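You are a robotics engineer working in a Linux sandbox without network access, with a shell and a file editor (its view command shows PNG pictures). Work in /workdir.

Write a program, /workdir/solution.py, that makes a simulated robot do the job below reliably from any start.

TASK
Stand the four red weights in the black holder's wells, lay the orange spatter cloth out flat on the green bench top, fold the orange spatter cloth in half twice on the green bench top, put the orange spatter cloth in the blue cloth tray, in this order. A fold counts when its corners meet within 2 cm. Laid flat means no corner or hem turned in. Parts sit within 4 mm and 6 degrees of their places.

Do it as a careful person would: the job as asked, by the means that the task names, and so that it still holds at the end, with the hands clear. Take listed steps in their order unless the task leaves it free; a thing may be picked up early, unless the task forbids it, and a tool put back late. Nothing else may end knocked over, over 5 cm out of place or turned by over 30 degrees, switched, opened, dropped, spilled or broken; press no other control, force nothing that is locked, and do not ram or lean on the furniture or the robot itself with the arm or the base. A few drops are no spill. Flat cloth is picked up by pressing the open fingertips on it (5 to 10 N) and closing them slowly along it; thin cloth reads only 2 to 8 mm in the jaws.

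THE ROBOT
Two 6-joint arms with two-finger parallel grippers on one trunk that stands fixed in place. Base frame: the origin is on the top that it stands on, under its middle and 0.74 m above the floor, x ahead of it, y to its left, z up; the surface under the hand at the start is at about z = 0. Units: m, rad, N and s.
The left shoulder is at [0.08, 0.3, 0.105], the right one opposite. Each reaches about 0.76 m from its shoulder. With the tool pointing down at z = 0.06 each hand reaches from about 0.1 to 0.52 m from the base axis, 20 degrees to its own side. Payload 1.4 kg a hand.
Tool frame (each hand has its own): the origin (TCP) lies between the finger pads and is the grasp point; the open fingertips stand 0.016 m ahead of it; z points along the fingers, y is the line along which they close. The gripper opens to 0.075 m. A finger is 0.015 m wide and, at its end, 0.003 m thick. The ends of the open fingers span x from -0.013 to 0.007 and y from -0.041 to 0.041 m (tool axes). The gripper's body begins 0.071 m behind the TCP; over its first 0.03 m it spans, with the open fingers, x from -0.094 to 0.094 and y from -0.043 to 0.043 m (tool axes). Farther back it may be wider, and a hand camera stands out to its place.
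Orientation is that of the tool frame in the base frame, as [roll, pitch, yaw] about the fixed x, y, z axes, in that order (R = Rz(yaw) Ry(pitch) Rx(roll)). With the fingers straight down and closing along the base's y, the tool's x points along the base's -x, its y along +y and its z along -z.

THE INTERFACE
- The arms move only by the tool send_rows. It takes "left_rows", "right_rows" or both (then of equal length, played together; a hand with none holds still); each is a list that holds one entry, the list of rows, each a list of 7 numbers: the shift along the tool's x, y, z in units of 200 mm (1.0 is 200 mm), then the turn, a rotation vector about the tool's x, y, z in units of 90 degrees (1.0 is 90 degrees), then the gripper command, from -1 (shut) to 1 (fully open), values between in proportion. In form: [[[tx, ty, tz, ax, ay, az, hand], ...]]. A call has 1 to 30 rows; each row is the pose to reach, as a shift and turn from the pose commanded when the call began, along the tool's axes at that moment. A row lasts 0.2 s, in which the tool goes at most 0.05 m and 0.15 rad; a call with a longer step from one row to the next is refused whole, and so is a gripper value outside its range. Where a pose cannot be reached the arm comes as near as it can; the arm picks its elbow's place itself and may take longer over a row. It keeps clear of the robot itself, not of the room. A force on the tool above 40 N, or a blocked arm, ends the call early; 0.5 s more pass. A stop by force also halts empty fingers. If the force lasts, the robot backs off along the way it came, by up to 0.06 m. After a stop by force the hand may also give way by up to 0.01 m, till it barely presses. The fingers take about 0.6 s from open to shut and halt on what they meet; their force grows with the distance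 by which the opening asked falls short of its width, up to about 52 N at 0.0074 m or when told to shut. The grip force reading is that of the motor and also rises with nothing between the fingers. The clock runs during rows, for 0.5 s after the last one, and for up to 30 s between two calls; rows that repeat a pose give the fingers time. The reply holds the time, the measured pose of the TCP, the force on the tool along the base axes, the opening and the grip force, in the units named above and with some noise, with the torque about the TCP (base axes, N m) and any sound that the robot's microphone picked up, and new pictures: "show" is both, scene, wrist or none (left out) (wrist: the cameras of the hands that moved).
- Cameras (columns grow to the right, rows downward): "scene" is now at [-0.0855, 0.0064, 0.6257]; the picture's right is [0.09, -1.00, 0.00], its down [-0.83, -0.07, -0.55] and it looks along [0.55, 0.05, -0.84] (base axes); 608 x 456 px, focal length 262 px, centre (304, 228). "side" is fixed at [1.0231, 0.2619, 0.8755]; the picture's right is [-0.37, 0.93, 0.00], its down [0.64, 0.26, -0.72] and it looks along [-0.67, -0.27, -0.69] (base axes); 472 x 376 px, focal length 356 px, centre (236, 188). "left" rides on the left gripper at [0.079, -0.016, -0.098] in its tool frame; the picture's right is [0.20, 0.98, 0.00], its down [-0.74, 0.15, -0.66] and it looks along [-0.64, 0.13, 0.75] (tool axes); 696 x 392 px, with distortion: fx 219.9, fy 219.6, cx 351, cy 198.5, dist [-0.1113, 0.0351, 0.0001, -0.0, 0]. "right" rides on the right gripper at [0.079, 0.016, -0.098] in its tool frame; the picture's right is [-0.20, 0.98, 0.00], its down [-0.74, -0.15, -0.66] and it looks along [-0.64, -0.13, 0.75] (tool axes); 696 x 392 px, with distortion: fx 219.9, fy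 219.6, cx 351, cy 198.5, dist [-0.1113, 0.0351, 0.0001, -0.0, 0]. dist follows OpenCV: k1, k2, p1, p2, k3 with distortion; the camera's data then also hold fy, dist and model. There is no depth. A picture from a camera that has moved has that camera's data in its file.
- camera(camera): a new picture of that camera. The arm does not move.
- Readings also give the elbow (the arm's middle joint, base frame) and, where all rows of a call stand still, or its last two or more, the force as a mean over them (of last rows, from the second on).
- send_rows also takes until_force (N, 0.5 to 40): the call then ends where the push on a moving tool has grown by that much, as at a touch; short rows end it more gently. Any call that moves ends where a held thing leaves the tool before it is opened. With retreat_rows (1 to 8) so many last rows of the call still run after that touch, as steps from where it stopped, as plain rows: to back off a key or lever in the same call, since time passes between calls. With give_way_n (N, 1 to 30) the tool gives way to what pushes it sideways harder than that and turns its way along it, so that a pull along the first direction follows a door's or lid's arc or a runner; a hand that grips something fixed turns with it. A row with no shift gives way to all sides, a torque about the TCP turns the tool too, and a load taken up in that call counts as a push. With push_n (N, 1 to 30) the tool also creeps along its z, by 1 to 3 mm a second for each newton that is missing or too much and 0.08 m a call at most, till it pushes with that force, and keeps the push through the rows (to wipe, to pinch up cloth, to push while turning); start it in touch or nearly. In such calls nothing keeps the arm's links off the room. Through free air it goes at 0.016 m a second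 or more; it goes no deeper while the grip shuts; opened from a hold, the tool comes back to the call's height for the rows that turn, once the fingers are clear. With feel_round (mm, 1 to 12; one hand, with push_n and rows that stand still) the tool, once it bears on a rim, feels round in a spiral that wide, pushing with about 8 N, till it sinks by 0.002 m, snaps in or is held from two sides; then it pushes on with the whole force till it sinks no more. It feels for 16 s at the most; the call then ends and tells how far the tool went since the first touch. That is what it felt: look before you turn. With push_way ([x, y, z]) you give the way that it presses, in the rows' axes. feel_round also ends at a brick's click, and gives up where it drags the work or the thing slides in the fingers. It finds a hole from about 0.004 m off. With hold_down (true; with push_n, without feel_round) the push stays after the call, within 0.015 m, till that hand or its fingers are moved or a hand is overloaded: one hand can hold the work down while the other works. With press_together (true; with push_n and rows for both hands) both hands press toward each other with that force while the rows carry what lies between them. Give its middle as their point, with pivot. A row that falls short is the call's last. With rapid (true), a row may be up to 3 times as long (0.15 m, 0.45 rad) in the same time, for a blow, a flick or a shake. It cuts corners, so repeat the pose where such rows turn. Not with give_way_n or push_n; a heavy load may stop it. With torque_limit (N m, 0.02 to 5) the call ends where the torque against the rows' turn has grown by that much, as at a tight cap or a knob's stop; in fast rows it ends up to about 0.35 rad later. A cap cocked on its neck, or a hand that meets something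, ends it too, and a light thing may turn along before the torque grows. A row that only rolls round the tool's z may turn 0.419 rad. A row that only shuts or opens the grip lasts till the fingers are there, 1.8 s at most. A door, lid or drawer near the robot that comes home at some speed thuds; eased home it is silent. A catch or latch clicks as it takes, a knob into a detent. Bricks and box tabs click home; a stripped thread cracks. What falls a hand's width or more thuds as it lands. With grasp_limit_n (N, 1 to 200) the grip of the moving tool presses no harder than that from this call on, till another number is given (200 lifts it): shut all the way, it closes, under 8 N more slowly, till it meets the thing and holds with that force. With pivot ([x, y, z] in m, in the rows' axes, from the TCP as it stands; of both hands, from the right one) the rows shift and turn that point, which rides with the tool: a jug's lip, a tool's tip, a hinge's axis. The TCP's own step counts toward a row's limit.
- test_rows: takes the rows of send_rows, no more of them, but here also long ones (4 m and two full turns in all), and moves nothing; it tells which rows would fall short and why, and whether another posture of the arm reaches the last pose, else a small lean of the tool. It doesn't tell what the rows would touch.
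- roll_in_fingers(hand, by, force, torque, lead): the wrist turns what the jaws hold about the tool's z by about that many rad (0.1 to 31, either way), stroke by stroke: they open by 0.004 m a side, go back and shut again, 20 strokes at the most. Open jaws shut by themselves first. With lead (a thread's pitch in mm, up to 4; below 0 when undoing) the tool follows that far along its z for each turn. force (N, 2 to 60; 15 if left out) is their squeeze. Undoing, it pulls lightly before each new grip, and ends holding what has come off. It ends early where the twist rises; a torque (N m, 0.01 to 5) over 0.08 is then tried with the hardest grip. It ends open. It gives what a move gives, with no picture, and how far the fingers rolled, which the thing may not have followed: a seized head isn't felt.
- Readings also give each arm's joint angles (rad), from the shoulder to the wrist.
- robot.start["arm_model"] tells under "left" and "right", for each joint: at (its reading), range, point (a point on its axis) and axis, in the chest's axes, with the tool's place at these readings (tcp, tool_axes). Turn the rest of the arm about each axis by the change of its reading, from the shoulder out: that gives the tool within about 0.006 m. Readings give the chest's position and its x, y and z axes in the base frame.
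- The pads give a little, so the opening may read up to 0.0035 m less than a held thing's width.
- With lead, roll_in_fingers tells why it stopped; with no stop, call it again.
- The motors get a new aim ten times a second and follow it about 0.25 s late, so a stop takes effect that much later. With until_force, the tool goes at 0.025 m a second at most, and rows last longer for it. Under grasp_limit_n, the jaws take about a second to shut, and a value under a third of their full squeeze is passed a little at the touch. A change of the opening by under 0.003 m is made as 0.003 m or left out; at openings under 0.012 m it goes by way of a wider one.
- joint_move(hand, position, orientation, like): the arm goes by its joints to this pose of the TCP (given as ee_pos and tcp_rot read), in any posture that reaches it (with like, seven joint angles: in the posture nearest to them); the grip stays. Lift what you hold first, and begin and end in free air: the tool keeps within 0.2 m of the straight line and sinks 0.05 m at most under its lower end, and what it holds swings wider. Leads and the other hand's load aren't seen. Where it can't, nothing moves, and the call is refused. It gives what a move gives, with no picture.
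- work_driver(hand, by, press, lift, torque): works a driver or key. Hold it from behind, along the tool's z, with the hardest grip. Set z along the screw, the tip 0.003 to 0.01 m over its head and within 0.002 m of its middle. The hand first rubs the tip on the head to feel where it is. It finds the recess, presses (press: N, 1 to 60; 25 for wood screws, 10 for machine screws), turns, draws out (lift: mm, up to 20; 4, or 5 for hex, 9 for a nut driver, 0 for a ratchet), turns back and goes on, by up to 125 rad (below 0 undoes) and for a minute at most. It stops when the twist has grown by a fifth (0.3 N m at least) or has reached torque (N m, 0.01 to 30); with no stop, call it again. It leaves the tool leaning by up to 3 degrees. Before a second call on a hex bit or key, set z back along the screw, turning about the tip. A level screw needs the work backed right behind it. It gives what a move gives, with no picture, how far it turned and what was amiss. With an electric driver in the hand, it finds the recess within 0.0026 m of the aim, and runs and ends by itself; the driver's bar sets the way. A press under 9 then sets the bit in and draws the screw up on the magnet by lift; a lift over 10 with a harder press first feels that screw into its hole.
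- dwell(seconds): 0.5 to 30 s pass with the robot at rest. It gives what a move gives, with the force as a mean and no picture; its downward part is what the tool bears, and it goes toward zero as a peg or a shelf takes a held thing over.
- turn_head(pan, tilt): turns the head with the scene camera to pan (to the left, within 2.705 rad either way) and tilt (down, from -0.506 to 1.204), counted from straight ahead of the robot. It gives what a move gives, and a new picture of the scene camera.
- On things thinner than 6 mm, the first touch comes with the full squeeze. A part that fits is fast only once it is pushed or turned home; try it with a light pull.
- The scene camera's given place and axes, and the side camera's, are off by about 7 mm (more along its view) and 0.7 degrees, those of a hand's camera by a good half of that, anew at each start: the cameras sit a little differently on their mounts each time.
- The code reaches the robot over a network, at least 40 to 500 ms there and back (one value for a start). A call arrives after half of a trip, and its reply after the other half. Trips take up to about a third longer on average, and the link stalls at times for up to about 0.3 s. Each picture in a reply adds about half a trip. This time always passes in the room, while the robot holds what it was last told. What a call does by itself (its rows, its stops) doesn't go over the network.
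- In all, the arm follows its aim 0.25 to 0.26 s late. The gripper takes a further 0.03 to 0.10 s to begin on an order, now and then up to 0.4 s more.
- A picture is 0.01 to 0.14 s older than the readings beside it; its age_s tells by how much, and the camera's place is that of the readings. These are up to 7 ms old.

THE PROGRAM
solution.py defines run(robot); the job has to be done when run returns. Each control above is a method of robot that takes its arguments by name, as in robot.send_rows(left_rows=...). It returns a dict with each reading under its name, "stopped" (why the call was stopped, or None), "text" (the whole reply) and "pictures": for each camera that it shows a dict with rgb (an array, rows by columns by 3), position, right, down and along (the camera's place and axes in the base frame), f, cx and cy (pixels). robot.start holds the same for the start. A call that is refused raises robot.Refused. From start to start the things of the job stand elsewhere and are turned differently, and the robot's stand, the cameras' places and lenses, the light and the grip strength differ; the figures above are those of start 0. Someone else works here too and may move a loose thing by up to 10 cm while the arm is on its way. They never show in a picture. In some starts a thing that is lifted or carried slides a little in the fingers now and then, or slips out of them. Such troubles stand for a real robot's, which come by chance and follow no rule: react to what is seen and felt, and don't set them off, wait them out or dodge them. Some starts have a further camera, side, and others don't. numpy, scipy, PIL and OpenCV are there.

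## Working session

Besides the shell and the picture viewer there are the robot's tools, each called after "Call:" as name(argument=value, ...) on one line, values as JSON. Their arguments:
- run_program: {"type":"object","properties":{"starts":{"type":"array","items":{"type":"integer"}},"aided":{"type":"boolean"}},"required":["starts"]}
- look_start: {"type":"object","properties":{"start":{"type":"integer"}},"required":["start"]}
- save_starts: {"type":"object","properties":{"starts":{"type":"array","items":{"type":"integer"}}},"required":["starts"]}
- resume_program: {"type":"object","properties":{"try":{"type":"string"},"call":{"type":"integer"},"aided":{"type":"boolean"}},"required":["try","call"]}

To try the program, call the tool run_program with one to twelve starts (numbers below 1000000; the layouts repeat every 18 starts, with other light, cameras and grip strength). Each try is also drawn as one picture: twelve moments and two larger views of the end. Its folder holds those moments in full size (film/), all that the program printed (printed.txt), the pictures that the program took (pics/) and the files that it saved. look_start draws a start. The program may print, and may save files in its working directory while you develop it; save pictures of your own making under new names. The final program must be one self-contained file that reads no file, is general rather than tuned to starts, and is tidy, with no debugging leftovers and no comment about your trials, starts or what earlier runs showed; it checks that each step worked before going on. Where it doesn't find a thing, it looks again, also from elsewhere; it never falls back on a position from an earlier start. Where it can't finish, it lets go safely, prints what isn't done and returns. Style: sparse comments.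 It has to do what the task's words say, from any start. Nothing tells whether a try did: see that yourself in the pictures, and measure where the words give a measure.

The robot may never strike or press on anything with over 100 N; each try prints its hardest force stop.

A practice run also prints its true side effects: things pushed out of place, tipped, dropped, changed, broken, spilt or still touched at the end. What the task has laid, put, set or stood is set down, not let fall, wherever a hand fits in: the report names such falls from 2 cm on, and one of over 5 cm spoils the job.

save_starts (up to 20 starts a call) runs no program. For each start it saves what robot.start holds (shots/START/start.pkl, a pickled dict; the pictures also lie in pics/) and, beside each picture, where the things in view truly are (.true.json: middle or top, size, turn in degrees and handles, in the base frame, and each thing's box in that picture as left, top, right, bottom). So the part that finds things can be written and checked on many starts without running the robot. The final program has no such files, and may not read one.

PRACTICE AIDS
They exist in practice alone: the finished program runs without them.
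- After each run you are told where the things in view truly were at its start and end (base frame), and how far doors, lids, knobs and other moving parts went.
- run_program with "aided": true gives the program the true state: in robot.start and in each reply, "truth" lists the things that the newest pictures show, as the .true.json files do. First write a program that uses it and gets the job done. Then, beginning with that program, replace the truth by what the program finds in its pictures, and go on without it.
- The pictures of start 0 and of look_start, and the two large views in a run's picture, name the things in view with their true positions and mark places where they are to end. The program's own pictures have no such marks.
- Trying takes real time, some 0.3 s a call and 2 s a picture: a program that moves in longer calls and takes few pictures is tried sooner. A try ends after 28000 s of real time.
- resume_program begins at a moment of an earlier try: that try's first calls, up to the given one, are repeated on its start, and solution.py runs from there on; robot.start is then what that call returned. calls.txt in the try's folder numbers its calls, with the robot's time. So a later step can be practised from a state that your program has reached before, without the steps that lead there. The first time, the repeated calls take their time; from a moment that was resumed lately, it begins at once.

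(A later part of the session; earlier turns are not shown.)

```bash
cd /workdir; sed -n 1,420p src/6_cloth.py
```

```text
# ---------------------------------------------------------------- the cloth

HALF, NEARLY_OPEN = CLOTH_SIDE / 2, .55 * CLOTH_SIDE ** 2
WHOLE_RANGE = CLOTH_SIDE - .016, CLOTH_SIDE + .018
FOLDED_RANGE, PACKET_RANGE = (HALF - .035, HALF + .014), (HALF - .04, HALF + .025)
ONE_RIDGE = .0028  # a pinch that is thicker holds more than one layer

Grip = namedtuple('Grip', 'cost tip inward offset axes')


class Cloth:
    """Spreads, folds and stows the cloth; a picture after each step decides what comes next."""

    def __init__(self, rig, bench):
        self.rig, self.bench, self.hands = rig, bench, Hands(rig)
        self.folds = 0
        self.shortcuts = self.shifts = self.turned_corners = self.mishaps = 0
        self.missed, self.closed_side = [], np.pi

    def put_away(self):
        for _ in range(60):
            view, patch = self.find()
            sheet = Sheet(view, patch)
            if self.folds == 2 and self.is_stowed(sheet):
                return
            try:
                self.advance(patch, sheet)
                self.mishaps = 0
            except Stopped:
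                self.mishaps += 1
                self.set_down()
        raise Unfinished('the cloth does not lie folded twice in the tray')

    def find(self):
        """The whole tray is in view only while its arm stretches out behind."""
        for heading in 1.45, 1., 1.9:
            self.rig.park(*self.rig.arms, heading=heading)
            if self.folds == 2:
                self.rig.park(self.bench.tray_arm, heading=heading + .6, reach=.37)
            view = self.bench.survey()
            for arm in self.rig.arms:
                arm.obstacles = self.bench.obstacles
            patch = Patch(view)
            if patch.area > .004 and (self.bench.tray_seen or self.folds < 2):
                return view, patch
        raise Unfinished('the cloth or the tray is not to be seen on the bench')

    def is_stowed(self, sheet):
        """A packet that will go no further in may lean on the rim."""
        return self.is_packet(sheet) and outside(self.bench.tray, .06 if self.shifts < 3 else .09, sheet.centre) < 0

    def is_packet(self, sheet):
        if self.bench.in_tray(sheet.centre):
            return self.shifts < 5 and sheet.measures(PACKET_RANGE, PACKET_RANGE, .025)
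        return sheet.measures(FOLDED_RANGE, FOLDED_RANGE, .022)

    def advance(self, patch, sheet):
        if self.mishaps >= 4:
            self.folds = self.shifts = self.mishaps = 0
            self.spread(patch)
        elif sheet.measures(WHOLE_RANGE, WHOLE_RANGE, .016):
            self.folds = 0
            if not self.shift(sheet) and not self.fold(sheet):
                self.spread(patch)
        elif self.folds and sheet.is_about(FOLDED_RANGE, WHOLE_RANGE, .018):
            self.folds = 1
            if not self.turn_strip(sheet):
                self.fold(sheet)
        elif self.folds == 2 and self.is_packet(sheet):
            self.closed_side = nearest_side(sheet.yaw, self.closed_side)
            if self.bench.in_tray(sheet.centre) or not self.line_up(sheet):
                self.stow(sheet)
        elif self.overhangs(patch) and self.shifts < 2:
            self.shifts += 1
            self.draw_back(patch)
        else:
            self.folds = self.shifts = 0
            self.spread(patch)

    def set_down(self):
        """After a mishap, lays what is still held back on the bench."""
        rig, hands = self.rig, self.hands
        held = [arm for arm in rig.arms if hands.holds(arm)]
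        aloft = any(arm.pose[0][2] > .07 or arm.pose[0][0] > self.bench.edge for arm in held)
        keeper = max(held, key=lambda arm: -abs(arm.base[1] - self.place[1])) if aloft else None
        others = [arm for arm in rig.arms if arm is not keeper]
        rig.rise(*others)
        if keeper:
            rig.park(*others)
            hands.roll[keeper] = np.clip(-keeper.q[5] * keeper.axes[5] @ keeper.tcp_axes[:, 2], -1.6, 1.6)
            try:
                hands.carry({keeper: (at(self.place + [.08, 0], .42), None)},
                            {keeper: (np.array([.24, self.place[1] + .04 * keeper.side, .035]), None)}, pace=.03)
                hands.let_go(keeper)
            except Stopped:
                rig.rise(keeper)
        rig.park(*rig.arms)

    @property
    def place(self):
        """Where the middle of the flat cloth belongs."""
        return np.array([self.bench.edge - HALF - .025, np.clip(0., *self.bench.lane(HALF + .035))])

    def shift(self, sheet):
        """Slides the flat cloth to its place, unless it is there or will not come nearer."""
        off = norm(sheet.corners - square(self.place, 0., CLOTH_SIDE)).max()
        tight = self.bench.room(sheet.corners) < 0 or sheet.corners[:, 0].max() > self.bench.edge - .004
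        if off < (.02 if tight or self.mishaps else .08) or self.shifts >= 2:
            self.shifts = 0
            return False
        self.shifts += 1
        self.draw(at(sheet.centre, sheet.yaw), at(self.place, 0.))
        return True

    def draw(self, pose, goal):
        """Both hands press on near the hem that goes first."""
        way = 1 if goal[0] > pose[0] + .01 else -1
        spots = np.array([(way * (HALF - inset), aside) for inset in (.05, .075, .1, .13) for aside in (.11, .06, .16)])
        self.hands.slide({arm: self.hands.stroke(arm, np.array([pose, goal]), spots * [1, arm.side]) for arm in self.rig.arms})

    # -------- spreading

    def spread(self, patch):
        """Lays the cloth out by two neighbouring corners, which mostly come by way of two opposite ones."""
        hands, (x, y) = self.hands, self.place
        hem, diagonal = self.open_corners(patch)
        self.shortcuts = self.shortcuts + 1 if hem or diagonal else 0
        if hem:
            self.take(hem)
        else:
            self.take_apex(*self.take_opposite(patch, diagonal))
        span = hands.stretch(x - .02, y, .42)
        if not .72 * CLOTH_SIDE < span < 1.07 * CLOTH_SIDE:
            raise Stopped('these are not neighbouring corners')
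        self.lay_out(span - .005)

    def grip_near(self, arm, tip, inward, flat):
        """The best pinch at a tip. A flat corner creases best alongside a hem; after a miss the other way is tried."""
        misses = sum(norm(tip - other) < .03 for other in self.missed)
        flat, deeper, options = flat != misses % 2, .005 * min(3, misses), []
        for twist in np.pi * arm.side * np.array((.25, .75) if flat else (0., 1.)):
            ridge = np.sign(np.cos(twist)) * towards(bearing(inward) + twist)
            offset = (.041 + deeper) * inward - .012 * ridge if flat else (.035 + deeper) * inward
            cost, axes = self.hands.stance(arm, tip + offset, bearing(inward) + twist, .15 if flat else .6)
            fingers = tip + offset + np.outer([-.03, 0, .03], across(ridge))
            walls = min(outside(self.bench.holder, HOLDER.top[0], fingers).min(), self.bench.edge + .005 - fingers[:, 0].max(),
                        np.abs(outside(self.bench.tray, TRAY.top[0] - .006, fingers)).min())
            options.append(Grip(cost + 10 * (walls < .004) + 2 * misses, tip, inward, offset, axes))
        return min(options, key=lambda grip: grip.cost)

    def open_corners(self, patch):
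        """Of a cloth that lies nearly open, grips at the ends of a whole hem and of a diagonal, its neater end first."""
        hems, diagonals, grips, flaws = [], [], {}, {}
        for ahead, arm in itertools.product((1, -1), self.rig.arms) if patch.area > NEARLY_OPEN else ():
            tip, flaws[ahead, arm] = patch.corner([ahead, arm.side])
            grips[ahead, arm] = self.grip_near(arm, tip, patch.inward(tip), True)
        for (ahead, arm), (other_ahead, other) in itertools.permutations(grips, 2):
            pair = {arm: grips[ahead, arm], other: grips[other_ahead, other]}
            span, cost = norm(pair[arm].tip - pair[other].tip), pair[arm].cost + pair[other].cost
            if ahead == other_ahead and -.025 < span - CLOTH_SIDE < .03 and self.shortcuts < 2:
                hems.append((cost + 20 * abs(span - CLOTH_SIDE) - ahead, pair))
            elif other is self.apex_arm(arm) and span > 1.22 * CLOTH_SIDE and flaws[ahead, arm] < .014 and self.shortcuts < 4:
                diagonals.append((cost + 50 * flaws[ahead, arm] + 10 * (np.sqrt(2) * CLOTH_SIDE - span), pair))
        return [min(options + [(3.5, None)], key=lambda option: option[0])[1] for options in (hems, diagonals)]

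    def take_opposite(self, patch, diagonal):
        """The lowest point of a cloth that hangs by a corner is the opposite one. Gives the hand to hold on, and the span."""
        hands = self.hands
        if diagonal:
            self.take(diagonal)
            return next(iter(diagonal)), hands.stretch(*self.place, .34)
        arm = self.take_tip(patch)
        for _ in range(4):
            self.take_far_end(arm)
            span = hands.stretch(*self.place, .34)
            if span > 1.16 * CLOTH_SIDE:
                return arm, span
            hands.let_go(arm)
            self.rig.park(arm)
            arm = self.rig.other(arm)
        raise Stopped('opposite corners were not found')

    def take_tip(self, patch):
        """Of a cloth that lies nearly open, the near corners are the least likely to be twisted."""
        middle, flat = patch.points.mean(0), patch.area > NEARLY_OPEN
        tips = sorted(((fill - 2 * norm(tip - middle) + .4 * flat * tip[0], tip, patch.inward(tip)) for tip, fill in patch.tips()),
                      key=lambda option: option[0])[:5] + [(1., middle, towards(0.))]
        options = [(rank + .08 * (arm is self.bench.holder_arm), arm, self.grip_near(arm, tip, inward, flat))
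                   for rank, tip, inward in tips for arm in self.rig.arms]
        _, arm, grip = min(options, key=lambda option: option[0] + .15 * option[2].cost)
        self.take({arm: grip})
        return arm

    def take(self, grips, jaw=.04, thickest=.02):
        """Pinches just inside each tip, as the hand's own picture shows it."""
        hands = self.hands
        self.missed += [grip.tip for grip in grips.values()]
        if any(grip.axes is None for grip in grips.values()):
            raise Stopped('out of reach')
        poses = {arm: (grip.tip + grip.offset, grip.axes) for arm, grip in grips.items()}
        for arm, view in hands.hover(poses).items():
            grip = grips[arm]
            patch = Patch(view, grip.tip, (.11, .11))
            if not len(patch.points) or norm(patch.points - poses[arm][0]).min() > .02:
                raise Stopped('the cloth is not where it was')
            tips = [tip for tip, _ in patch.tips() if norm(tip - grip.tip) < .03 and patch.inward(tip) @ grip.inward > .5]
            if tips:
                tip = min(tips, key=lambda tip: norm(tip - grip.tip))
                change = bearing(patch.inward(tip)) - bearing(grip.inward)
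                poses[arm] = tip + turn(UP * change)[:2, :2] @ grip.offset, grip.axes
            hands.twist[arm] = bearing(-grip.axes[:, 0]) - bearing(grip.inward)
        hands.pinch(poses, jaw, widths=(.0003, thickest))
        del self.missed[-len(grips):]

    def take_second(self, arm, tip, patch, flat, *pinch):
        """Takes a tip while the other hand holds on; tells whether that worked."""
        rig = self.rig
        try:
            self.take({arm: self.grip_near(arm, tip, patch.inward(tip), flat)}, *pinch)
            return True
        except Stopped:
            self.hands.confirm([rig.other(arm)])
            if arm.adrift or arm.goal[0][2] < .1:
                rig.rise(arm)
                rig.park(arm)
            return False

    def take_far_end(self, arm):
        """Lets the cloth hang from one hand and draws it out along the bench; the other hand takes its end."""
        hands, bench, length = self.hands, self.bench, .55
        x = bench.edge - .04 * (arm is bench.tray_arm)
        top = np.array([x - .17, bench.off_holder(np.clip(self.place[1], -.04, .07) - .1 * arm.side, .2), .52])
        hands.carry({arm: (at(bench.tray, .45) if bench.in_tray(arm.goal[0]) else at(.7 * arm.goal[0] + .3 * top, .22), None)})
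        for attempt in range(4):
            end = np.array([x - .08, top[1] + .95 * length * arm.side, .33 * length])
            hands.carry({arm: (top, None)}, rest=4)
            hands.carry({arm: (at(top, .93 * length), None)}, {arm: (end, -arm.side * np.pi / 2)}, rest=1)
            patch = Patch(self.rig.look())
            rim = patch.rim[(end[1] - patch.rim[:, 1]) * arm.side > .18]
            if len(rim):
                tip = rim[np.argmax(norm(rim - end[:2]))]
                if self.take_second(self.rig.other(arm), tip, patch, attempt % 2):
                    return
            length = np.clip(norm(at(tip, 0) - end) if len(rim) else 0., .34, .55)
        raise Stopped('no second corner could be taken')

    def apex_line(self, arm):
        return self.bench.off_holder(arm.side * (max(arm.side * self.place[1], -.02) - .02), .29)

    def apex_arm(self, keeper):
        other = self.rig.other(keeper)
        return other if self.apex_line(other) * other.side > -.1 else keeper

    def take_apex(self, keeper, span):
        """Draws the doubled triangle in over the bench's edge; one hand lets go and takes the upper corner at its apex."""
        hands, edge, arm = self.hands, self.bench.edge, self.apex_arm(keeper)
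        y, span = self.apex_line(arm), min(span - .005, .495)
        hands.carry_both([(edge - .03, .33), (edge + .035, .28), (edge + .035, .19)], y, span, pace=.03, rest=2)
        hands.carry_both([(edge - .06, .12), (.25, .1)], y, span, pace=.03)
        hands.carry({arm: (np.array([.23, y + .11 * arm.side, .04]), None)})
        hands.let_go(arm)
        self.rig.park(arm)
        for jaw in .04, .03, .024, .03:
            patch = Patch(self.rig.look())
            rim = patch.rim[(np.abs(patch.rim[:, 1] - y) < .2) & (norm(patch.rim - self.rig.other(arm).goal[0][:2]) > .22)]
            if len(rim) and self.take_second(arm, rim[np.argmax(rim[:, 0])], patch, True, jaw, ONE_RIDGE):
                return
        raise Stopped('the third corner could not be taken')

    def lay_out(self, span):
        """Swings the lower hem in and lays the cloth away from it, so that the held corners drop over the bench's edge."""
        hands, edge, y = self.hands, self.bench.edge, self.place[1]
        x = max(edge - .335, .24)
        swing = [(x + .08, .435), (x + .04, .44), (x, .44), (x, .41), (x + .02, .37)]
        for attempt in range(3):
            down = np.linspace((x + .05, .33), (edge - .01, .08), 11), np.linspace((edge, .065), (edge + .07 - .02 * attempt, .035), 4)
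            hands.carry_both([(x + .12, .435)], y, span, .7, pace=.025, rest=4)
            hands.carry_both(np.vstack([swing, *down]), y, span, .7, pace=.06, rapid=True, rest=1)
            patch = Patch(self.rig.look(), (edge - .25, y), (.24, .35))
            if patch.area > .25 * CLOTH_SIDE ** 2:
                hem = self.near_hem(patch, y)
                if hem.max() < edge - .285 or attempt and np.median(hem) < edge - .265 and patch.area > .5 * CLOTH_SIDE ** 2:
                    return hands.let_go(*self.rig.arms)
        raise Stopped('the cloth has not opened')

    @staticmethod
    def near_hem(patch, y):
        return np.array([patch.points[np.abs(patch.points[:, 1] - y - aside) < .004, 0].min(initial=1.)
                         for aside in np.linspace(-.12, .12, 13)])

    def overhangs(self, patch):
        at_edge = patch.rim[patch.rim[:, 0] > self.bench.edge - .008, 1]
        return patch.area > .4 * CLOTH_SIDE ** 2 and len(at_edge) > 0 and np.ptp(at_edge) > .2

    def draw_back(self, patch):
        y = np.percentile(patch.points[:, 1], [3, 97]).mean()
        hem = self.near_hem(patch, y)
        yaw = np.clip(np.median(hem[:7] - hem[6:]) / .12, -.2, .2)
        self.draw(np.array([np.percentile(hem, 60) + HALF, y, yaw]), at(self.place - [.015, 0], 0.))

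    # -------- folding: lifted by its middle line, the cloth hangs with its corners together

    def fold(self, sheet):
        """Folds the cloth across its yaw, unless the hands' pictures show a corner turned in."""
        hands, grips = self.hands, {}
        least = hands.least_lean(sheet.widths.mean())
        for arm in self.rig.arms:
            point = self.side_middle(arm, sheet)
            grips[arm] = point, hands.upright(arm, point, sheet.yaw - arm.side * np.pi / 2, least)
        views = hands.hover({arm: (point + [0, .012 * arm.side], R) for arm, (point, R) in grips.items()})
        for arm, (point, R) in grips.items():
            grips[arm] = point - sheet.drift(views[arm], self.bench.boxes), R
        if not self.folds and max(sheet.turned_in(views[arm], k + arm.side + 1)
                                  for arm in views for k in (0, 1)) > .0125 + .002 * self.turned_corners:
            self.turned_corners += 1
            return False
        jaw, force = (OPEN, 15.) if self.folds else (.05, 40.)
        hands.pinch(grips, jaw, (force,), (.0003, .008), lambda gathered: self.misses(sheet, gathered))
        left, right = map(hands.standing, self.rig.arms)
        span, middle = norm(left - right) + .01, (left + right) / 2
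        hands.together(hands.abreast(at(middle + [.02, 0], .12), sheet.yaw, span, 0., .02),
                       hands.abreast(at(middle + [.05, 0], .27), 0., span, .3))
        self.folds, self.closed_side, self.shortcuts = self.folds + 1, np.pi, 0
        self.lay_fold(span, middle[1])
        return True

    def side_middle(self, arm, sheet):
        """Doubled cloth is pinched a little beyond its middle, since the far half gains length as it is laid down."""
        right, left = sheet.corners[:2].mean(0), sheet.corners[2:].mean(0)
        middle, bow = (left, sheet.bows[2]) if arm.side > 0 else (right, sheet.bows[0])
        return middle + arm.side * (.018 - bow) * unit(right - left) + .0015 * self.folds * towards(sheet.yaw)

    def misses(self, sheet, gathered):
        """How far the fingertips stand from the middle between the hems; once they have gathered cloth, only lengthwise."""
        view, way = self.rig.look(), towards(sheet.yaw)
        sheet = sheet.gathered(view, gathered)
        points = {arm: self.hands.standing(arm, view) for arm in self.rig.arms}
        misses = {arm: self.side_middle(arm, sheet) - point for arm, point in points.items() if point is not None}
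        return {arm: miss @ way * way if gathered else miss for arm, miss in misses.items()}

    def lay_fold(self, span, y):
        """Draws the hanging halves in over the bench's edge, which keeps their hems from turning under."""
        hands, edge = self.hands, self.bench.edge

        def steps(*path):
            return [hands.abreast([edge + x, y, z], 0., span, tilt, pace) for x, z, tilt, pace in path]

        hands.together(*steps((-.075, .27, .5, .03), (.035, .25, .7, .03), (.04, .13, .7, .03)), rest=2)
        hands.together(*steps((-.025, .05, .7, .02), (-.115, .035, .6, .02), (-.235, .025, .5, .02), (-.265, .02, .5, .01)), rest=1)
        away = steps((-.295, .028, .5, .008), (-.295, .07, .5, .04))
        self.rig.move({arm: [Step(jaw=arm.width * 2.5 + .01), *(step[arm] for step in away)] for arm in self.rig.arms}, rest=0)

    def turn_strip(self, sheet):
        """Turns the strip lengthwise, unless it lies so; the hands then stand abreast for the second fold too."""
        rig, hands, bench = self.rig, self.hands, self.bench
        axis = (sheet.yaw + np.pi / 2 * (sheet.widths[0] > sheet.depths[0])) % np.pi
        if np.sin(axis) < .2 + .1 * self.shifts and sheet.corners[:, 0].max() < bench.edge + .005 * self.shifts:
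            self.shifts = 0
            return False
        self.shifts += 1
        options, shares = [], np.linspace(0, 1, 9)[:, None]
        for far, ahead, aside in itertools.product(rig.arms, (0., .03), (0., .025, -.025)):
            start = at(sheet.centre, axis - np.pi * (far is rig.right))
            goal = np.array([self.place[0], np.clip(-.05 * far.side, *bench.lane(HALF / 2 + .035, .07)), 0.])
            path = start + shares * (goal - start) + np.sin(np.pi * shares) * [ahead, aside, 0]
            room = min(bench.room(cloth_outline(square(pose, pose[2], (CLOTH_SIDE, HALF)))[1][:, :2]) for pose in path[1:])
            options.append((abs(start[2]) + ahead + abs(aside) - 30 * min(room, .008) + 30 * goal[1] * far.side, far, path))
        for _, far, path in sorted(options, key=lambda option: option[0]):
            strokes = {far: hands.stroke(far, path, [(.12, 0.), (.1, 0.), (.08, 0.)]),
                       rig.other(far): hands.stroke(rig.other(far), path, [(-.13, 0.), (-.11, 0.), (-.09, 0.)], .4)}
            if all(strokes.values()):
                break
        hands.slide(strokes)
        return True

    # -------- into the tray

    @property
    def way_in(self):
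        return nearest_side(self.bench.tray[2], self.bench.tray_arm.side * np.pi / 2)

    def line_up(self, sheet):
        """Turns and slides the packet till its last fold faces the tray squarely, unless it does."""
        bench, arm, way = self.bench, self.bench.tray_arm, towards(self.way_in)
        angle, options = wrap(self.way_in - self.closed_side), []
        for back, aside in itertools.product((.3, .33, .36), (0., .03, .06)):
            goal = bench.tray[:2] - back * way
            goal[0] = np.clip(goal[0], .24, bench.edge - .14)
            path = np.linspace(at(sheet.centre, 0.), at(goal, angle), 7)
            path[:, 1] -= arm.side * aside * np.sin(np.linspace(0, np.pi, 7))
            room = min(bench.room(cloth_outline(square(pose, pose[2] + sheet.yaw, HALF + .015))[1][:, :2]) for pose in path[1:])
            options.append((back + aside - 20 * min(room, .005), path))
        paths = [path for _, path in sorted(options, key=lambda option: option[0])]
        off = paths[0][-1, :2] - sheet.centre
        if abs(angle) < .15 and abs(off @ across(way)) < .03 and abs(off @ way) < .07 or self.shifts >= 3:
            self.shifts = 0
            return False
        self.shifts += 1
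        self.hands.slide({arm: next(filter(None, (self.hands.stroke(arm, path, [(0., 0.)]) for path in paths)), None)}, OPEN)
        self.closed_side += angle
        return True

    def stow(self, sheet):
        """Draws the packet in by its last fold, which wraps all layers; a ridge along the pull keeps them from shifting."""
        rig, hands, bench, arm = self.rig, self.hands, self.bench, self.bench.tray_arm
        lead, way = towards(self.closed_side), towards(self.way_in)
        front = sheet.corners[np.argsort(sheet.corners @ lead)[2:]].mean(0)
        point, inside = front - .022 * lead, bench.in_tray(sheet.centre)
        skew = self.hauling_skew((point, self.closed_side), *((bench.tray[:2] + ahead * way, self.way_in) for ahead in (-.15, .082)))

        def step(point, heading, height, tilt=0., pace=.02):
            upright = hands.upright(arm, point, heading + skew)
            options = [turn(at(across(towards(heading)), 0) * -less) @ upright for less in np.linspace(tilt, 0, 4)]
            R = next((R for R in options if arm.reaches(hands.touching(point, R, height), R)), upright)
            return Step(hands.touching(point, R, height), R, press=0., pace=pace)

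        def steps_in(*path):
            return [step(bench.tray[:2] + ahead * towards(self.way_in), self.way_in, *rest) for ahead, *rest in path]
```

```bash
cd /workdir; sed -n 420,446p src/6_cloth.py; cat src/2_vision_cloth.py src/7_main.py; cat dev/e_all.py
```

```text
            return [step(bench.tray[:2] + ahead * towards(self.way_in), self.way_in, *rest) for ahead, *rest in path]

        R = step(point, self.closed_side, 0.).R
        view = hands.hover({arm: (point, R)}, .06)[arm]
        point = point - sheet.drift(view, bench.boxes)
        hands.pinch({arm: (point, R)}, OPEN, (20.,))
        steps, higher = [step(point + .01 * lead, self.closed_side, .05, .2, .01)], 0.
        for ahead in () if inside else (-.16, -.11, -.04):
            tray = bench.tray
            rig.go(arm, *steps, *steps_in((ahead, .075 + higher, .3)))
            hands.confirm([arm])
            bench.survey()
            steps, higher = [], min(higher + .03 * (norm(bench.tray[:2] - tray[:2]) > .006), .09)
        rig.go(arm, *steps, *steps_in((.045, .05, .3), (.074, .02, .1), (.082, .006, 0., .006)), Step(press=7., rows=2))
        hands.confirm([arm])
        rig.grip([arm], np.linspace(.012, OPEN, 5), 200.)
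        rig.go(arm, Step(press=0.), Step(arm.goal[0] + .06 * UP, pace=.015))
        self.closed_side, self.shifts = self.way_in, self.shifts + 1

    def hauling_skew(self, *poses):
        """The least turn of the hand against the pull, forwards or backwards, that lets it reach each point and heading."""
        for skew, flip in itertools.product(sorted(np.arange(-.6, .65, .1), key=abs), (0., np.pi)):
            with suppress(Stopped):
                for point, heading in poses:
                    self.hands.upright(self.bench.tray_arm, point, heading + skew + flip)
                return skew + flip
        raise Stopped('out of reach')


class Patch:
    """The cloth's silhouette on one level, as far as a picture shows it."""

    def __init__(self, view, centre=(.35, 0.), half=(.45, .8), z=.002):
        self.chart = chart = Chart(view, z, .002, np.subtract(centre, half), np.add(centre, half))
        count, labels, stats, _ = cv2.connectedComponentsWithStats((chart['orange'] > .5).astype(np.uint8))
        areas = stats[:, cv2.CC_STAT_AREA] * (np.arange(count) > 0)
        self.mask = (areas >= max(.15 * areas.max(), 40))[labels].astype(np.uint8)
        self.points = chart.points(np.argwhere(self.mask)[:, ::-1])
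        self.area = len(self.points) * chart.cell ** 2
        contours = cv2.findContours(self.mask, cv2.RETR_EXTERNAL, cv2.CHAIN_APPROX_NONE)[0]
        self.cells = np.vstack([np.zeros((0, 1, 2), int), *contours])[:, 0]
        self.rim = chart.points(self.cells)

    def inward(self, point, radius=.045):
        return unit(self.points[norm(self.points - point) < radius].mean(0) - point)

    def corner(self, way):
        """The point that lies furthest along a diagonal, and how far the hems there stray from a right angle."""
        tip = self.rim[np.argmax(self.rim @ way)]
        near = self.rim[norm(self.rim - tip) < .25]
        turned = (near @ turn(UP * yaw)[:2, :2] * way for yaw in np.arange(-.4, .4, .01))
        return tip, min((points.max(0) - points).min(1).max() for points in turned)

    def tips(self):
        """The points that stick out, each with the share of cloth round it: a quarter at a right angle."""
        x, y = self.cells.T
        fills = []
        for size in (21, 41):
            disc = cv2.getStructuringElement(cv2.MORPH_ELLIPSE, (size, size)).astype(np.float32)
            fills.append(cv2.filter2D(self.mask.astype(np.float32), -1, disc / disc.sum())[y, x])
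        fill, tips = np.mean(fills, 0), []
        for k in np.argsort(fill):
            if fill[k] < .42 and fill[k] <= fill[norm(self.rim - self.rim[k]) < .025].min() and all(
                    norm(self.rim[k] - tip) > .025 for tip, _ in tips):
                tips.append((self.rim[k], fill[k]))
        return tips


class Sheet:
    """The cloth as a quadrilateral with bowed hems; its depth runs along its yaw, its width across."""

    def __init__(self, view, patch):
        centre, size, angle = cv2.minAreaRect(patch.rim.astype(np.float32))
        quarters = round(angle / 90)
        box = square(np.array(centre), np.radians(angle - 90 * quarters), size[::-1] if quarters % 2 else size)
        x = fit_outlines(lambda x: [(view, cloth_outline(x[:8].reshape(4, 2), x[8:]))], np.r_[box.ravel(), np.zeros(4)],
                         np.repeat([.01, .006], [8, 4]), (5, 3, 2))[0]
        self.corners, self.bows = corners, bows = x[:8].reshape(4, 2), x[8:]
        hems = np.roll(corners, -1, 0) - corners
        self.depths, self.widths = norm(hems[::2]), norm(hems[1::2])
        self.centre, self.yaw = corners.mean(0), bearing(hems[0] - hems[2] - across(hems[1] - hems[3]))
        outline = cloth_outline(corners, bows, np.linspace(0, 1, 100))[1][:, :2]
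        gaps = norm(outline[:, None] - patch.rim)
        rounding = .008 * (norm(outline[:, None] - corners).min(1) < .02)
        self.flaw = max(gaps.min(0).max(), (gaps.min(1) - rounding).max(), np.abs(bows).max())

    def measures(self, depth, width, flaw):
        return (self.flaw < flaw and depth[0] < self.depths.min() and self.depths.max() < depth[1]
                and width[0] < self.widths.min() and self.widths.max() < width[1])

    def is_about(self, short, long, flaw):
        return self.measures(short, long, flaw) or self.measures(long, short, flaw)

    def turned_in(self, view, k):
        """How much is missing of a corner's right angle, in a hand's picture."""
        corner = self.corners[k]
        rim = (Patch(view, corner, (.09, .09)).rim - corner) @ np.linalg.inv(unit(corner - self.corners[[k - 1, k - 3]]))
        if not len(rim):
            return np.inf
        rim = rim[norm(rim - rim[rim.sum(1).argmax()]) < .045]
        return (rim.max(0).sum() - rim.sum(1).max()) / np.sqrt(2)

    def gathered(self, view, length):
        """The sheet with its near and far hems drawn in, when about this length has been gathered between them."""
        inward = np.outer([1, -1, -1, 1], towards(self.yaw))

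        def sights(x):
            colour, *lines = cloth_outline(self.corners + x[:, None] * inward, self.bows)
            return [(view, (colour, *(line.reshape(4, -1, 3)[k] for line in lines))) for k in (1, 3)]

        x, counts = fit_outlines(sights, np.full(4, length / 2), .008, (4, 2, 2))
        if counts[0] < 6 or counts[1] < 15 or not length and np.abs(x[[0, 3]]).max() > .006:
            raise Stopped('the cloth is not where it was')
        sheet = copy.copy(self)
        sheet.corners = self.corners + bool(length) * x[:, None] * inward
        return sheet

    def drift(self, view, boxes):
        """How far the fingertips truly lie from where they are reckoned to be, by their hand's picture."""
        outlines = [cloth_outline(self.corners, self.bows)] + [box_outline(box, pose, view.place) for box, pose in boxes]
        x, counts = fit_outlines(lambda x: [(view.corrected(x), outline) for outline in outlines], np.zeros(6),
                                 np.repeat([.015, .012], 3), (20, 10, 6))
        seen, tip = view.corrected(x), view.hand[0] + TIP * view.hand[1][:, 2]
        drift = (seen.place + view.axes @ (tip - view.place) @ seen.axes - tip)[:2]
        if counts[0] < 20 or norm(drift) > .035:
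            raise Stopped('the cloth is not where it was')
        return drift


def run(robot):
    rig = Rig(robot)
    bench = Bench(rig)
    cloth = Cloth(rig, bench)
    left_to_do = ['stand the weights in the wells', 'spread the cloth, fold it twice and put it in the tray']
    try:
        bench.calibrate()
        weights = Weights(rig, bench)
        weights.stand_all()
        left_to_do.pop(0)
        cloth.put_away()
        left_to_do = ['stand the weights in the wells again']
        weights.stand_all()
        print('Done.')
    except (Unfinished, Stopped) as problem:
        print(f'Stopped: {problem}. Not done: {"; ".join(left_to_do)}.')
        try:
            cloth.set_down()
        except Stopped as problem:
            print(f'The hands could not be parked: {problem}.')
trace(Weights, 'fetch', 'seat', 'check', 'set_aside', 'search', 'straighten', 'pull_out')
trace(Cloth, 'set_down', 'shift', 'draw', 'spread', 'open_corners', 'take_opposite', 'take_tip', 'take', 'take_far_end', 'take_apex', 'lay_out', 'fold', 'turn_strip', 'lay_fold', 'stow', 'draw_back', 'line_up')
trace(Hands, 'stretch', 'let_go', 'slide')
_sinit = Stopped.__init__
def _si(self, *a): _sinit(self, *a); dbg('!! Stopped', *a)
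Stopped.__init__ = _si
def _found(self, r):
    tag('find f%d' % self.folds)
    _LOG[-1]['extra'] = dict(edge=self.bench.edge, folds=self.folds, holder=self.bench.holder, tray=self.bench.tray)
    c, o = tcloth()
    if c is not None:
        d = norm(c[:, None] - c)
        t = truth('tray'); dbg('   TRAYAT', self.bench.tray, t and t[0].get('top'))
        dbg('   TRUE', np.round(c, 3).tolist(), o, 'gaps', np.round(np.sort(d[np.triu_indices(4, 1)]) * 1000).astype(int))
after(Cloth, 'find', _found)
after(Sheet, '__init__', lambda s, r, v, p: dbg('   SHEET c', s.centre, 'yaw %.2f' % s.yaw, 'd', s.depths, 'w', s.widths, 'flaw %.4f' % s.flaw, 'area %.3f' % (p.area / CLOTH_SIDE ** 2)))
after(Hands, 'stretch', lambda s, r, *a: snap(s.rig, 'stretch %.3f' % r))
after(Hands, 'hover', lambda s, r, *a: tag('hover'))
def _pinched(self, arms):
    dbg('   held', [(a.name, round(a.width, 4)) for a in arms])
before(Hands, 'confirm', _pinched)
def _grips(self, grips, *a, **k):
    c, o = tcloth()
    for arm, (p, R) in grips.items():
        dbg('   PINCH', arm.name, p, 'head %.2f' % bearing(-R[:, 0]), 'z', R[:, 2], '' if c is None else np.round(norm(c[:, :2] - p), 3))
before(Hands, 'pinch', _grips)
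_lk = Rig.look
def _look(self, arm=None):
    import sys
    r = _lk(self, arm); n = sys._getframe(1).f_code.co_name
    if n != 'survey':
        tag(n); c, o = tcloth()
        if c is not None: dbg('   true', n, np.round(c, 3).tolist())
    return r
Rig.look = _look
after(Bench, 'calibrate', lambda b, r: dbg('CAL holder', b.holder, 'tray', b.tray, 'edge', b.edge, [(a.name, np.round(np.degrees(a.error[:6]), 1).tolist()) for a in b.rig.arms]))
after(Weights, 'stand_all', lambda w, r: dbg('WEIGHTS', [np.round(t['centre'], 4).tolist() for t in truth('weight')], w.bench.wells.round(4).tolist()))
_n = [0]
def _limit(self, *a):
    _n[0] += 1
    if _n[0] > LIMIT or _T['t'] > TMAX: raise Unfinished('debug limit')
before(Cloth, 'advance', _limit)
LIMIT = 40; TMAX = 850
after(Cloth, 'lay_out', lambda *a: 0)
_nh = Cloth.near_hem
def _near(patch, y):
    h = _nh(patch, y); dbg('   hem', np.round(h * 1000).astype(int), 'area %.2f' % (patch.area / CLOTH_SIDE ** 2)); return h
Cloth.near_hem = staticmethod(_near)
_dr = Sheet.drift
def _drift(self, view, boxes):
    try: alt = _dr(self, view, [])
    except Stopped: alt = None
    r = _dr(self, view, boxes); dbg('   DRIFT', r, 'cloth only', alt, 'hand', view.hand[0]); return r
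Sheet.drift = _drift
after(Sheet, 'turned_in', lambda s, r, v, k: dbg('   TURNED', k, round(1000 * r)))
def _caller(names):
    import sys
    f = sys._getframe()
    while f:
        if f.f_code.co_name in names: return f.f_code.co_name
        f = f.f_back
def _touched(self, r, aims, jaw):
    for arm, (p, R) in aims.items():
        q, Q = arm.pose; dbg('   PRESSED', arm.name, 'jaw %.3f' % jaw, 'miss', np.round(1000 * (p - (q + self.toe(Q))[:2]), 1))
after(Hands, 'press_on', _touched)
after(Cloth, 'misses', lambda s, r, sheet, g: (tag('half' if g else 'pressed'), dbg('   MISSES %.3f' % g, {a.name: np.round(1000 * m, 1).tolist() for a, m in r.items()})))
after(Sheet, 'gathered', lambda s, r, v, g: dbg('   GATHERED', np.round(1000 * (r.corners - s.corners) @ towards(s.yaw), 1)))
def _surveyed(self, r):
    if _caller(('stow',)):
        tag('stow'); t = truth('tray'); dbg('   TRAY', self.tray, self.tray_seen, t and t[0].get('top'), 'width', self.tray_arm.width)
        if STOWSNAP: snap(self.rig, 'stow', ('side', 'left'))
after(Bench, 'survey', _surveyed); STOWSNAP = False
def _pinch_done(self, r, *a, **k):
    if _caller(('fold', 'stow')): snap(self.rig, 'pinched')
after(Hands, 'pinch', _pinch_done)
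before(Cloth, 'lay_fold', lambda s, *a: snap(s.rig, 'hanging'))
after(Cloth, 'open_corners', lambda s, r, p: dbg('   ROUTE', 'hem' if r[0] else 'diag ' + next(iter(r[1])).name if r[1] else 'tip'))
def _packet(self, sheet):
    snap(self.rig, 'packet', ('left',))
before(Cloth, 'line_up', lambda *a: 0)
def _resumed_run(robot):
    rig, bench = resumed(robot); cloth = Cloth(rig, bench); cloth.folds = _STATE['extra'].get('folds', 0)
    for a in rig.arms: a.adrift = False
    global TMAX; TMAX += _T['t']
    try: cloth.put_away(); print('Done.')
    except Unfinished as e: print(e)
run = guarded(_resumed_run if '_STATE' in globals() else run)
```

```bash
cd /workdir; cat src/1_core.py
```

```text
"""Stands the weights in the holder, then spreads the cloth, folds it twice and lays it in the tray."""
import copy
import itertools
from collections import namedtuple
from contextlib import suppress

import cv2
import numpy as np
from scipy.ndimage import map_coordinates
from scipy.optimize import least_squares
from scipy.spatial.transform import Rotation

UP = np.array([0., 0., 1.])
TIP = .016
OPEN = .075


class Unfinished(Exception):
    pass


class Stopped(Exception):
    pass


# ---------------------------------------------------------------- geometry

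def turn(vector):
    return cv2.Rodrigues(np.asarray(vector, float))[0]


def turn_of(R):
    return Rotation.from_matrix(R).as_rotvec()


def norm(v):
    return np.linalg.norm(v, axis=-1)


def unit(v):
    return v / np.maximum(norm(v), 1e-12)[..., None]


def bearing(v):
    return np.arctan2(v[1], v[0])


def towards(angle):
    return np.array([np.cos(angle), np.sin(angle)])


def across(v):
    return np.stack([-v[..., 1], v[..., 0]], -1)


def wrap(angle):
    return (angle + np.pi) % (2 * np.pi) - np.pi


def nearest_side(yaw, angle):
    """Of the four bearings of a square's sides, the one nearest to an angle."""
    return angle + wrap(4 * (yaw - angle)) / 4


def at(xy, z):
    return np.array([xy[0], xy[1], z])


def tool(heading, lean=0., roll=0.):
    """Fingers down, leaning towards the heading and closing across it, then rolled about themselves."""
    return turn(UP * heading) @ turn([0, -lean, 0]) @ np.diag([-1., 1., -1.]) @ turn(-UP * roll)


def square(centre, yaw, size):
    """Corners of a rectangle, anticlockwise from the near right one."""
    return centre[:2] + np.array([[-1, -1], [1, -1], [1, 1], [-1, 1]]) * np.divide(size, 2) @ turn(UP * yaw)[:2, :2].T


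def outside(pose, size, points):
    """How far points lie outside a square."""
    return np.abs((points - pose[:2]) @ turn(UP * pose[2])[:2, :2]).max(-1) - size / 2


def gap_to_path(points, a, b):
    share = np.clip((points - a) @ (b - a) / max((b - a) @ (b - a), 1e-9), 0, 1)
    return norm(points - a - share[:, None] * (b - a)).min(initial=1.)


# ---------------------------------------------------------------- arms

Step = namedtuple('Step', 'p R jaw press rows pace', defaults=(None, None, None, None, 1, .04))


class Arm:
    """Kinematics of one arm, with the calibrated difference between its readings and the truth."""
    JOINTS = [0, 1, 3, 4, 5, 6]
    STIFFNESS = np.array([80., 80., 80., 20., 10., 10.])
    SAG = np.array([0., -.002, .002, -.002, 0., 0.])
    LAG, LAG_PER_REACH = np.array([.005, .004, .015, .017, .009, .01]), np.array([0., .04, 0., 0., 0., 0.])

    def __init__(self, name, start):
        model, chest = start['arm_model'][name], np.array(start['chest position'])
        self.name, self.side = name, 1 if name == 'left' else -1
        self.home = np.array(model['at'])[self.JOINTS]
        self.low, self.high = np.array(model['range'])[self.JOINTS].T
        self.low[2] = .42
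        self.points = np.array(model['point'])[self.JOINTS] + chest
        self.axes = unit(np.array(model['axis'])[self.JOINTS])
        self.tcp = np.array(model['tcp']) + chest
        self.tcp_axes = Rotation.from_matrix(np.array(model['tool_axes']).T).as_matrix()
        self.base = self.points[0, :2]
        self.home_jacobian = self.chain(self.posture(at(self.base + [.34, 0], .1)))[2][:3]
        self.error = np.zeros(9)
        self.way = np.zeros(6)
        self.jaw, self.press = OPEN, 0.
        self.obstacles = []
        self.read(start)
        self.rebase()
        camera = start['pictures'][name]
        p, R = self.reading
        self.lens_turn = Rotation.from_matrix(np.array([camera[k] for k in ('right', 'down', 'along')]) @ R).as_matrix()
        self.lens_place = R.T @ (camera['position'] - p)

    def posture(self, p):
        return np.array([bearing(p[:2] - self.base) * self.axes[0, 2], .4, 1.45, 1.2, 1.57, 0.])

    def links(self, q):
        R, t, points, axes = np.eye(3), np.zeros(3), [], []
        for axis, point, angle in zip(self.axes, self.points, q - self.home):
            points.append(R @ point + t)
            axes.append(R @ axis)
            Q = turn(axis * angle)
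            t, R = t + R @ (point - Q @ point), R @ Q
        return np.array(points), np.array(axes), R @ self.tcp + t, R @ self.tcp_axes

    def chain(self, q):
        points, axes, p, R = self.links(q)
        return p, R, np.vstack([np.cross(axes, p - points).T, axes.T])

    def true(self, q, error=None):
        error = self.error if error is None else error
        p, R, J = self.chain(q + error[:6])
        return p + error[6:9] - self.home_jacobian @ error[:6], R, J

    def solve(self, p, R, q=None, margin=.07, model=None):
        """Joint readings that put the tool at a pose, or as near as they can, and the miss."""
        q = self.posture(p) if q is None else q
        low, high = self.low + margin, self.high - margin
        for _ in range(25):
            now, axes, J = (model or self.true)(q)
            miss = np.r_[p - now, .1 * turn_of(R @ axes.T)]
            if norm(miss) < 5e-5:
                break
            J[3:] *= .1
            for _ in range(3):
                change = J.T @ np.linalg.solve(J @ J.T + 2e-5 * np.eye(6), miss)
                blocked = ((q <= low) & (change < 0)) | ((q >= high) & (change > 0))
                if not blocked.any():
                    break
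                J[:, blocked] = 0
            q = np.clip(q + change / max(1., 2 * np.abs(change).max()), low, high)
            if norm(change) < 1e-4:
                break
        return q, norm(miss)

    def has_room(self, p, R):
        """Whether the wrist and the camera keep off the head's pole, the arm's base and the things on the bench."""
        lens, wrist = p + R @ self.lens_place, p - .1 * R[:, 2]
        if min(norm(lens[:2]), norm((p - .185 * R[:, 2])[:2])) < .085:
            return False
        if any(lens[2] < height + .03 and outside(pose, size, lens[:2]) < .02 for pose, size, height in self.obstacles):
            return False
        return p[2] > .2 or norm(lens[:2] - self.base) > .1 and norm(wrist[:2] - self.base) > .115

    def reaches(self, p, R):
        return self.has_room(p, R) and self.solve(p, R)[1] < 5e-4

    def heading(self, p):
        return bearing(p[:2] - self.base)

    def read(self, reply):
        self.reading = (np.array(reply[self.name + '_ee_pos']),
                        Rotation.from_euler('xyz', reply[self.name + '_tcp_rot']).as_matrix())
        angles = np.array(reply[self.name + '_joint angles'])[self.JOINTS]
        self.q = self.solve(*self.reading, angles, -.1, self.chain)[0]
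        self.width = reply[self.name + '_width']
        self.force = np.array(reply.get(self.name + '_mean force', reply[self.name + '_contact_force']))

    def rebase(self):
        """After a stop the commanded pose is only roughly known, until the arm is anchored again."""
        self.aim, self.goal_q, self.press, self.adrift = self.reading, self.q, 0., True

    @property
    def pose(self):
        return self.true(self.q)[:2]

    @property
    def goal(self):
        return self.true(self.goal_q)[:2]

    def command(self, p, R, press):
        """The pose to ask for, so that the soft joints come to rest at p, R and press down."""
        q = self.solve(p, R, self.goal_q, .03)[0]
        self.way = np.clip(self.way + (q - self.goal_q) / .003, -1, 1)
        self.goal_q, self.press = q, press
        bend = -press * self.chain(q)[2][2] / self.STIFFNESS
        lag = self.LAG + self.LAG_PER_REACH * norm(p[:2] - self.base)
        return self.chain(np.clip(q + self.SAG + lag * self.way + bend, self.low, self.high))[:2]


class Rig:
    """Both arms and the cameras; moves are given in true base coordinates."""

    def __init__(self, robot):
        self.robot = robot
        self.left, self.right = self.arms = [Arm(name, robot.start) for name in ('left', 'right')]
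        self.scene_error = np.zeros(6)
        self.views = {}

    def call(self, name, **arguments):
        try:
            reply = getattr(self.robot, name)(**arguments)
        except self.robot.Refused as refusal:
            raise Stopped(str(refusal))
        for arm in self.arms:
            if arm.name + '_ee_pos' in reply:
                arm.read(reply)
        self.views = {arm: View(reply['pictures'][arm.name], arm) for arm in self.arms
                      if arm.name in reply.get('pictures', {})}
        return reply

    def look(self, arm=None):
        picture = self.call('camera', camera=arm.name if arm else 'scene')['pictures']
        return self.views[arm] if arm else View(picture['scene']).corrected(self.scene_error)

    def anchor(self, arm, p, R):
        """A move by the joints, after which the commanded pose is known again."""
        q = arm.solve(p, R)[0]
        aim = arm.chain(q)[:2]
        self.call('joint_move', hand=arm.name, position=aim[0].tolist(),
                  orientation=Rotation.from_matrix(aim[1]).as_euler('xyz').tolist(),
                  like=np.insert(q, 2, 0.).tolist())
        arm.aim, arm.goal_q, arm.press, arm.adrift = aim, q, 0., False

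    def move(self, plans, look=False, rest=1, rapid=False):
        """Plays one list of steps for each arm, together."""
        tracks = {arm: [] for arm in plans}
        for steps in zip(*plans.values()):
            legs, count = [], 1
            for arm, step in zip(plans, steps):
                p, R = arm.goal
                shift = np.zeros(3) if step.p is None else step.p - p
                twist = np.zeros(3) if step.R is None else turn_of(step.R @ R.T)
                legs.append((arm, step, p, R, shift, twist, arm.jaw, arm.press))
                count = max(count, step.rows, int(np.ceil(max(norm(shift) / step.pace, norm(twist) / (.36 if rapid else .12)))))
            for arm, step, p, R, shift, twist, jaw, press in legs:
                arm.jaw = jaw if step.jaw is None else step.jaw
                end = press if step.press is None else step.press
                for share in np.arange(1, count + 1) / count:
                    pose = arm.command(p + share * shift, turn(share * twist) @ R, press + share * (end - press))
                    tracks[arm].append((*pose, jaw + share * (arm.jaw - jaw) if step.rows > 1 else arm.jaw))
        self.play(tracks, look, rest, rapid)

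    def go(self, arm, *steps, **options):
        self.move({arm: steps}, **options)
        return self.views.get(arm)

    def play(self, tracks, look, rest, rapid):
        rows, last = [], [arm.aim for arm in tracks]
        for row in zip(*tracks.values()):
            twists = [turn_of(new[1] @ old[1].T) for old, new in zip(last, row)]
            parts = int(max(max(norm(new[0] - old[0]) / .049, norm(twist) / .148)
                            for old, new, twist in zip(last, row, twists)) / (3 if rapid else 1)) + 1
            rows += [[(old[0] + share * (new[0] - old[0]), turn(share * twist) @ old[1], new[2])
                      for old, new, twist in zip(last, row, twists)] for share in np.arange(1, parts + 1) / parts]
            last = row
        rows += rows[-1:] * rest
        while rows:
            count = 1
            while count < min(30, len(rows)) and all(
                    norm(turn_of(arm.aim[1].T @ row[1])) < 2.9 for arm, row in zip(tracks, rows[count])):
                count += 1
            batch, rows, arguments = rows[:count], rows[count:], {'rapid': True} if rapid else {}
            for i, arm in enumerate(tracks):
                p, R = arm.aim
                arguments[arm.name + '_rows'] = [[
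                    [*(R.T @ (row[i][0] - p) / .2).tolist(), *(turn_of(R.T @ row[i][1]) / (np.pi / 2)).tolist(),
                     float(np.clip(2 * row[i][2] / OPEN - 1, -1, 1))] for row in batch]]
            self.send(tracks, show='wrist' if look and not rows else 'none', **arguments)
            for i, arm in enumerate(tracks):
                arm.aim = batch[-1][i][:2]

    def send(self, arms, **arguments):
        try:
            reply = self.call('send_rows', **arguments)
            reason = reply['stopped'] or next((key for key in reply if 'out of reach' in key), None)
            if reason:
                raise Stopped(reason)
        except Stopped:
            for arm in arms:
                arm.rebase()
            raise

    def grip(self, arms, jaws, force):
        """Works the fingers alone; a new force makes shut fingers squeeze afresh."""
        rows = [[[0.] * 6 + [float(2 * jaw / OPEN - 1)] for jaw in jaws]]
        for arm in arms:
            arm.jaw = jaws[-1]
        self.send(arms, show='none', grasp_limit_n=force, **{arm.name + '_rows': rows for arm in arms})

    def other(self, arm):
        return self.right if arm is self.left else self.left

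    def route(self, arm, p, R, height=.13):
        """Steps that rise, swing round the arm's base at a safe height and come down to a pose."""
        now, axes = arm.goal
        steps = []
        for share in (0, .25, .5, .75, 1):
            heading = arm.heading(now) + share * wrap(arm.heading(p) - arm.heading(now))
            reach = norm(now[:2] - arm.base) * (1 - share) + norm(p[:2] - arm.base) * share
            point = at(arm.base + reach * towards(heading), max(height, now[2] + share * (p[2] - now[2])))
            ends = [turn(UP * (heading - arm.heading(x))) @ Q for x, Q in ((now, axes), (p, R))]
            rolls = [arm.solve(x, Q)[0][5] for x, Q in ((now, axes), (p, R))]
            spin = -arm.axes[5] @ arm.tcp_axes[:, 2] * (rolls[0] - rolls[1])
            twist = turn_of(ends[1] @ turn(-UP * spin) @ ends[0].T)
            Q = turn(share * twist) @ ends[0] @ turn(UP * spin * share)
            for lean in np.arange(0, .8, .1):
                leant = turn(lean * at(-across(towards(heading)), 0)) @ Q
                if arm.reaches(point, leant):
                    Q = leant
                    break
            steps.append(Step(point, Q, press=0.))
        return steps + [Step(p, R)]

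    def park(self, *arms, heading=1.45, reach=.28):
        """Takes the hands out to the sides, clear of the bench and of the scene camera's view."""
        poses = {arm: (at(arm.base + reach * towards(heading * arm.side), .14), tool(heading * arm.side, .2)) for arm in arms}
        for group in [arms] + [[arm] for arm in arms] * 2:
            group = [arm for arm in group if norm(arm.goal[0] - poses[arm][0]) > .01]
            try:
                self.move({arm: self.route(arm, *poses[arm]) for arm in group}, rest=0)
            except Stopped:
                self.rise(*group, let_go=False)
        for arm in arms * 2:
            if arm.adrift:
                with suppress(Stopped):
                    self.anchor(arm, *poses[arm])
        if any(arm.adrift for arm in arms):
            raise Stopped('an arm cannot get clear')

    def rise(self, *arms, let_go=True):
        """Gets up off the bench after a mishap, slantwise if straight up is barred."""
        for x, y in (0, 0), (.05, 0), (0, .05), (-.05, 0):
            with suppress(Stopped):
                return self.move({arm: [Step(jaw=max(arm.jaw, .045) if let_go else None, press=0., rows=4),
                                        Step(at(arm.goal[0] + [x, y * arm.side, 0], max(arm.goal[0][2], .1)), pace=.025)]
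                                  for arm in arms})
```

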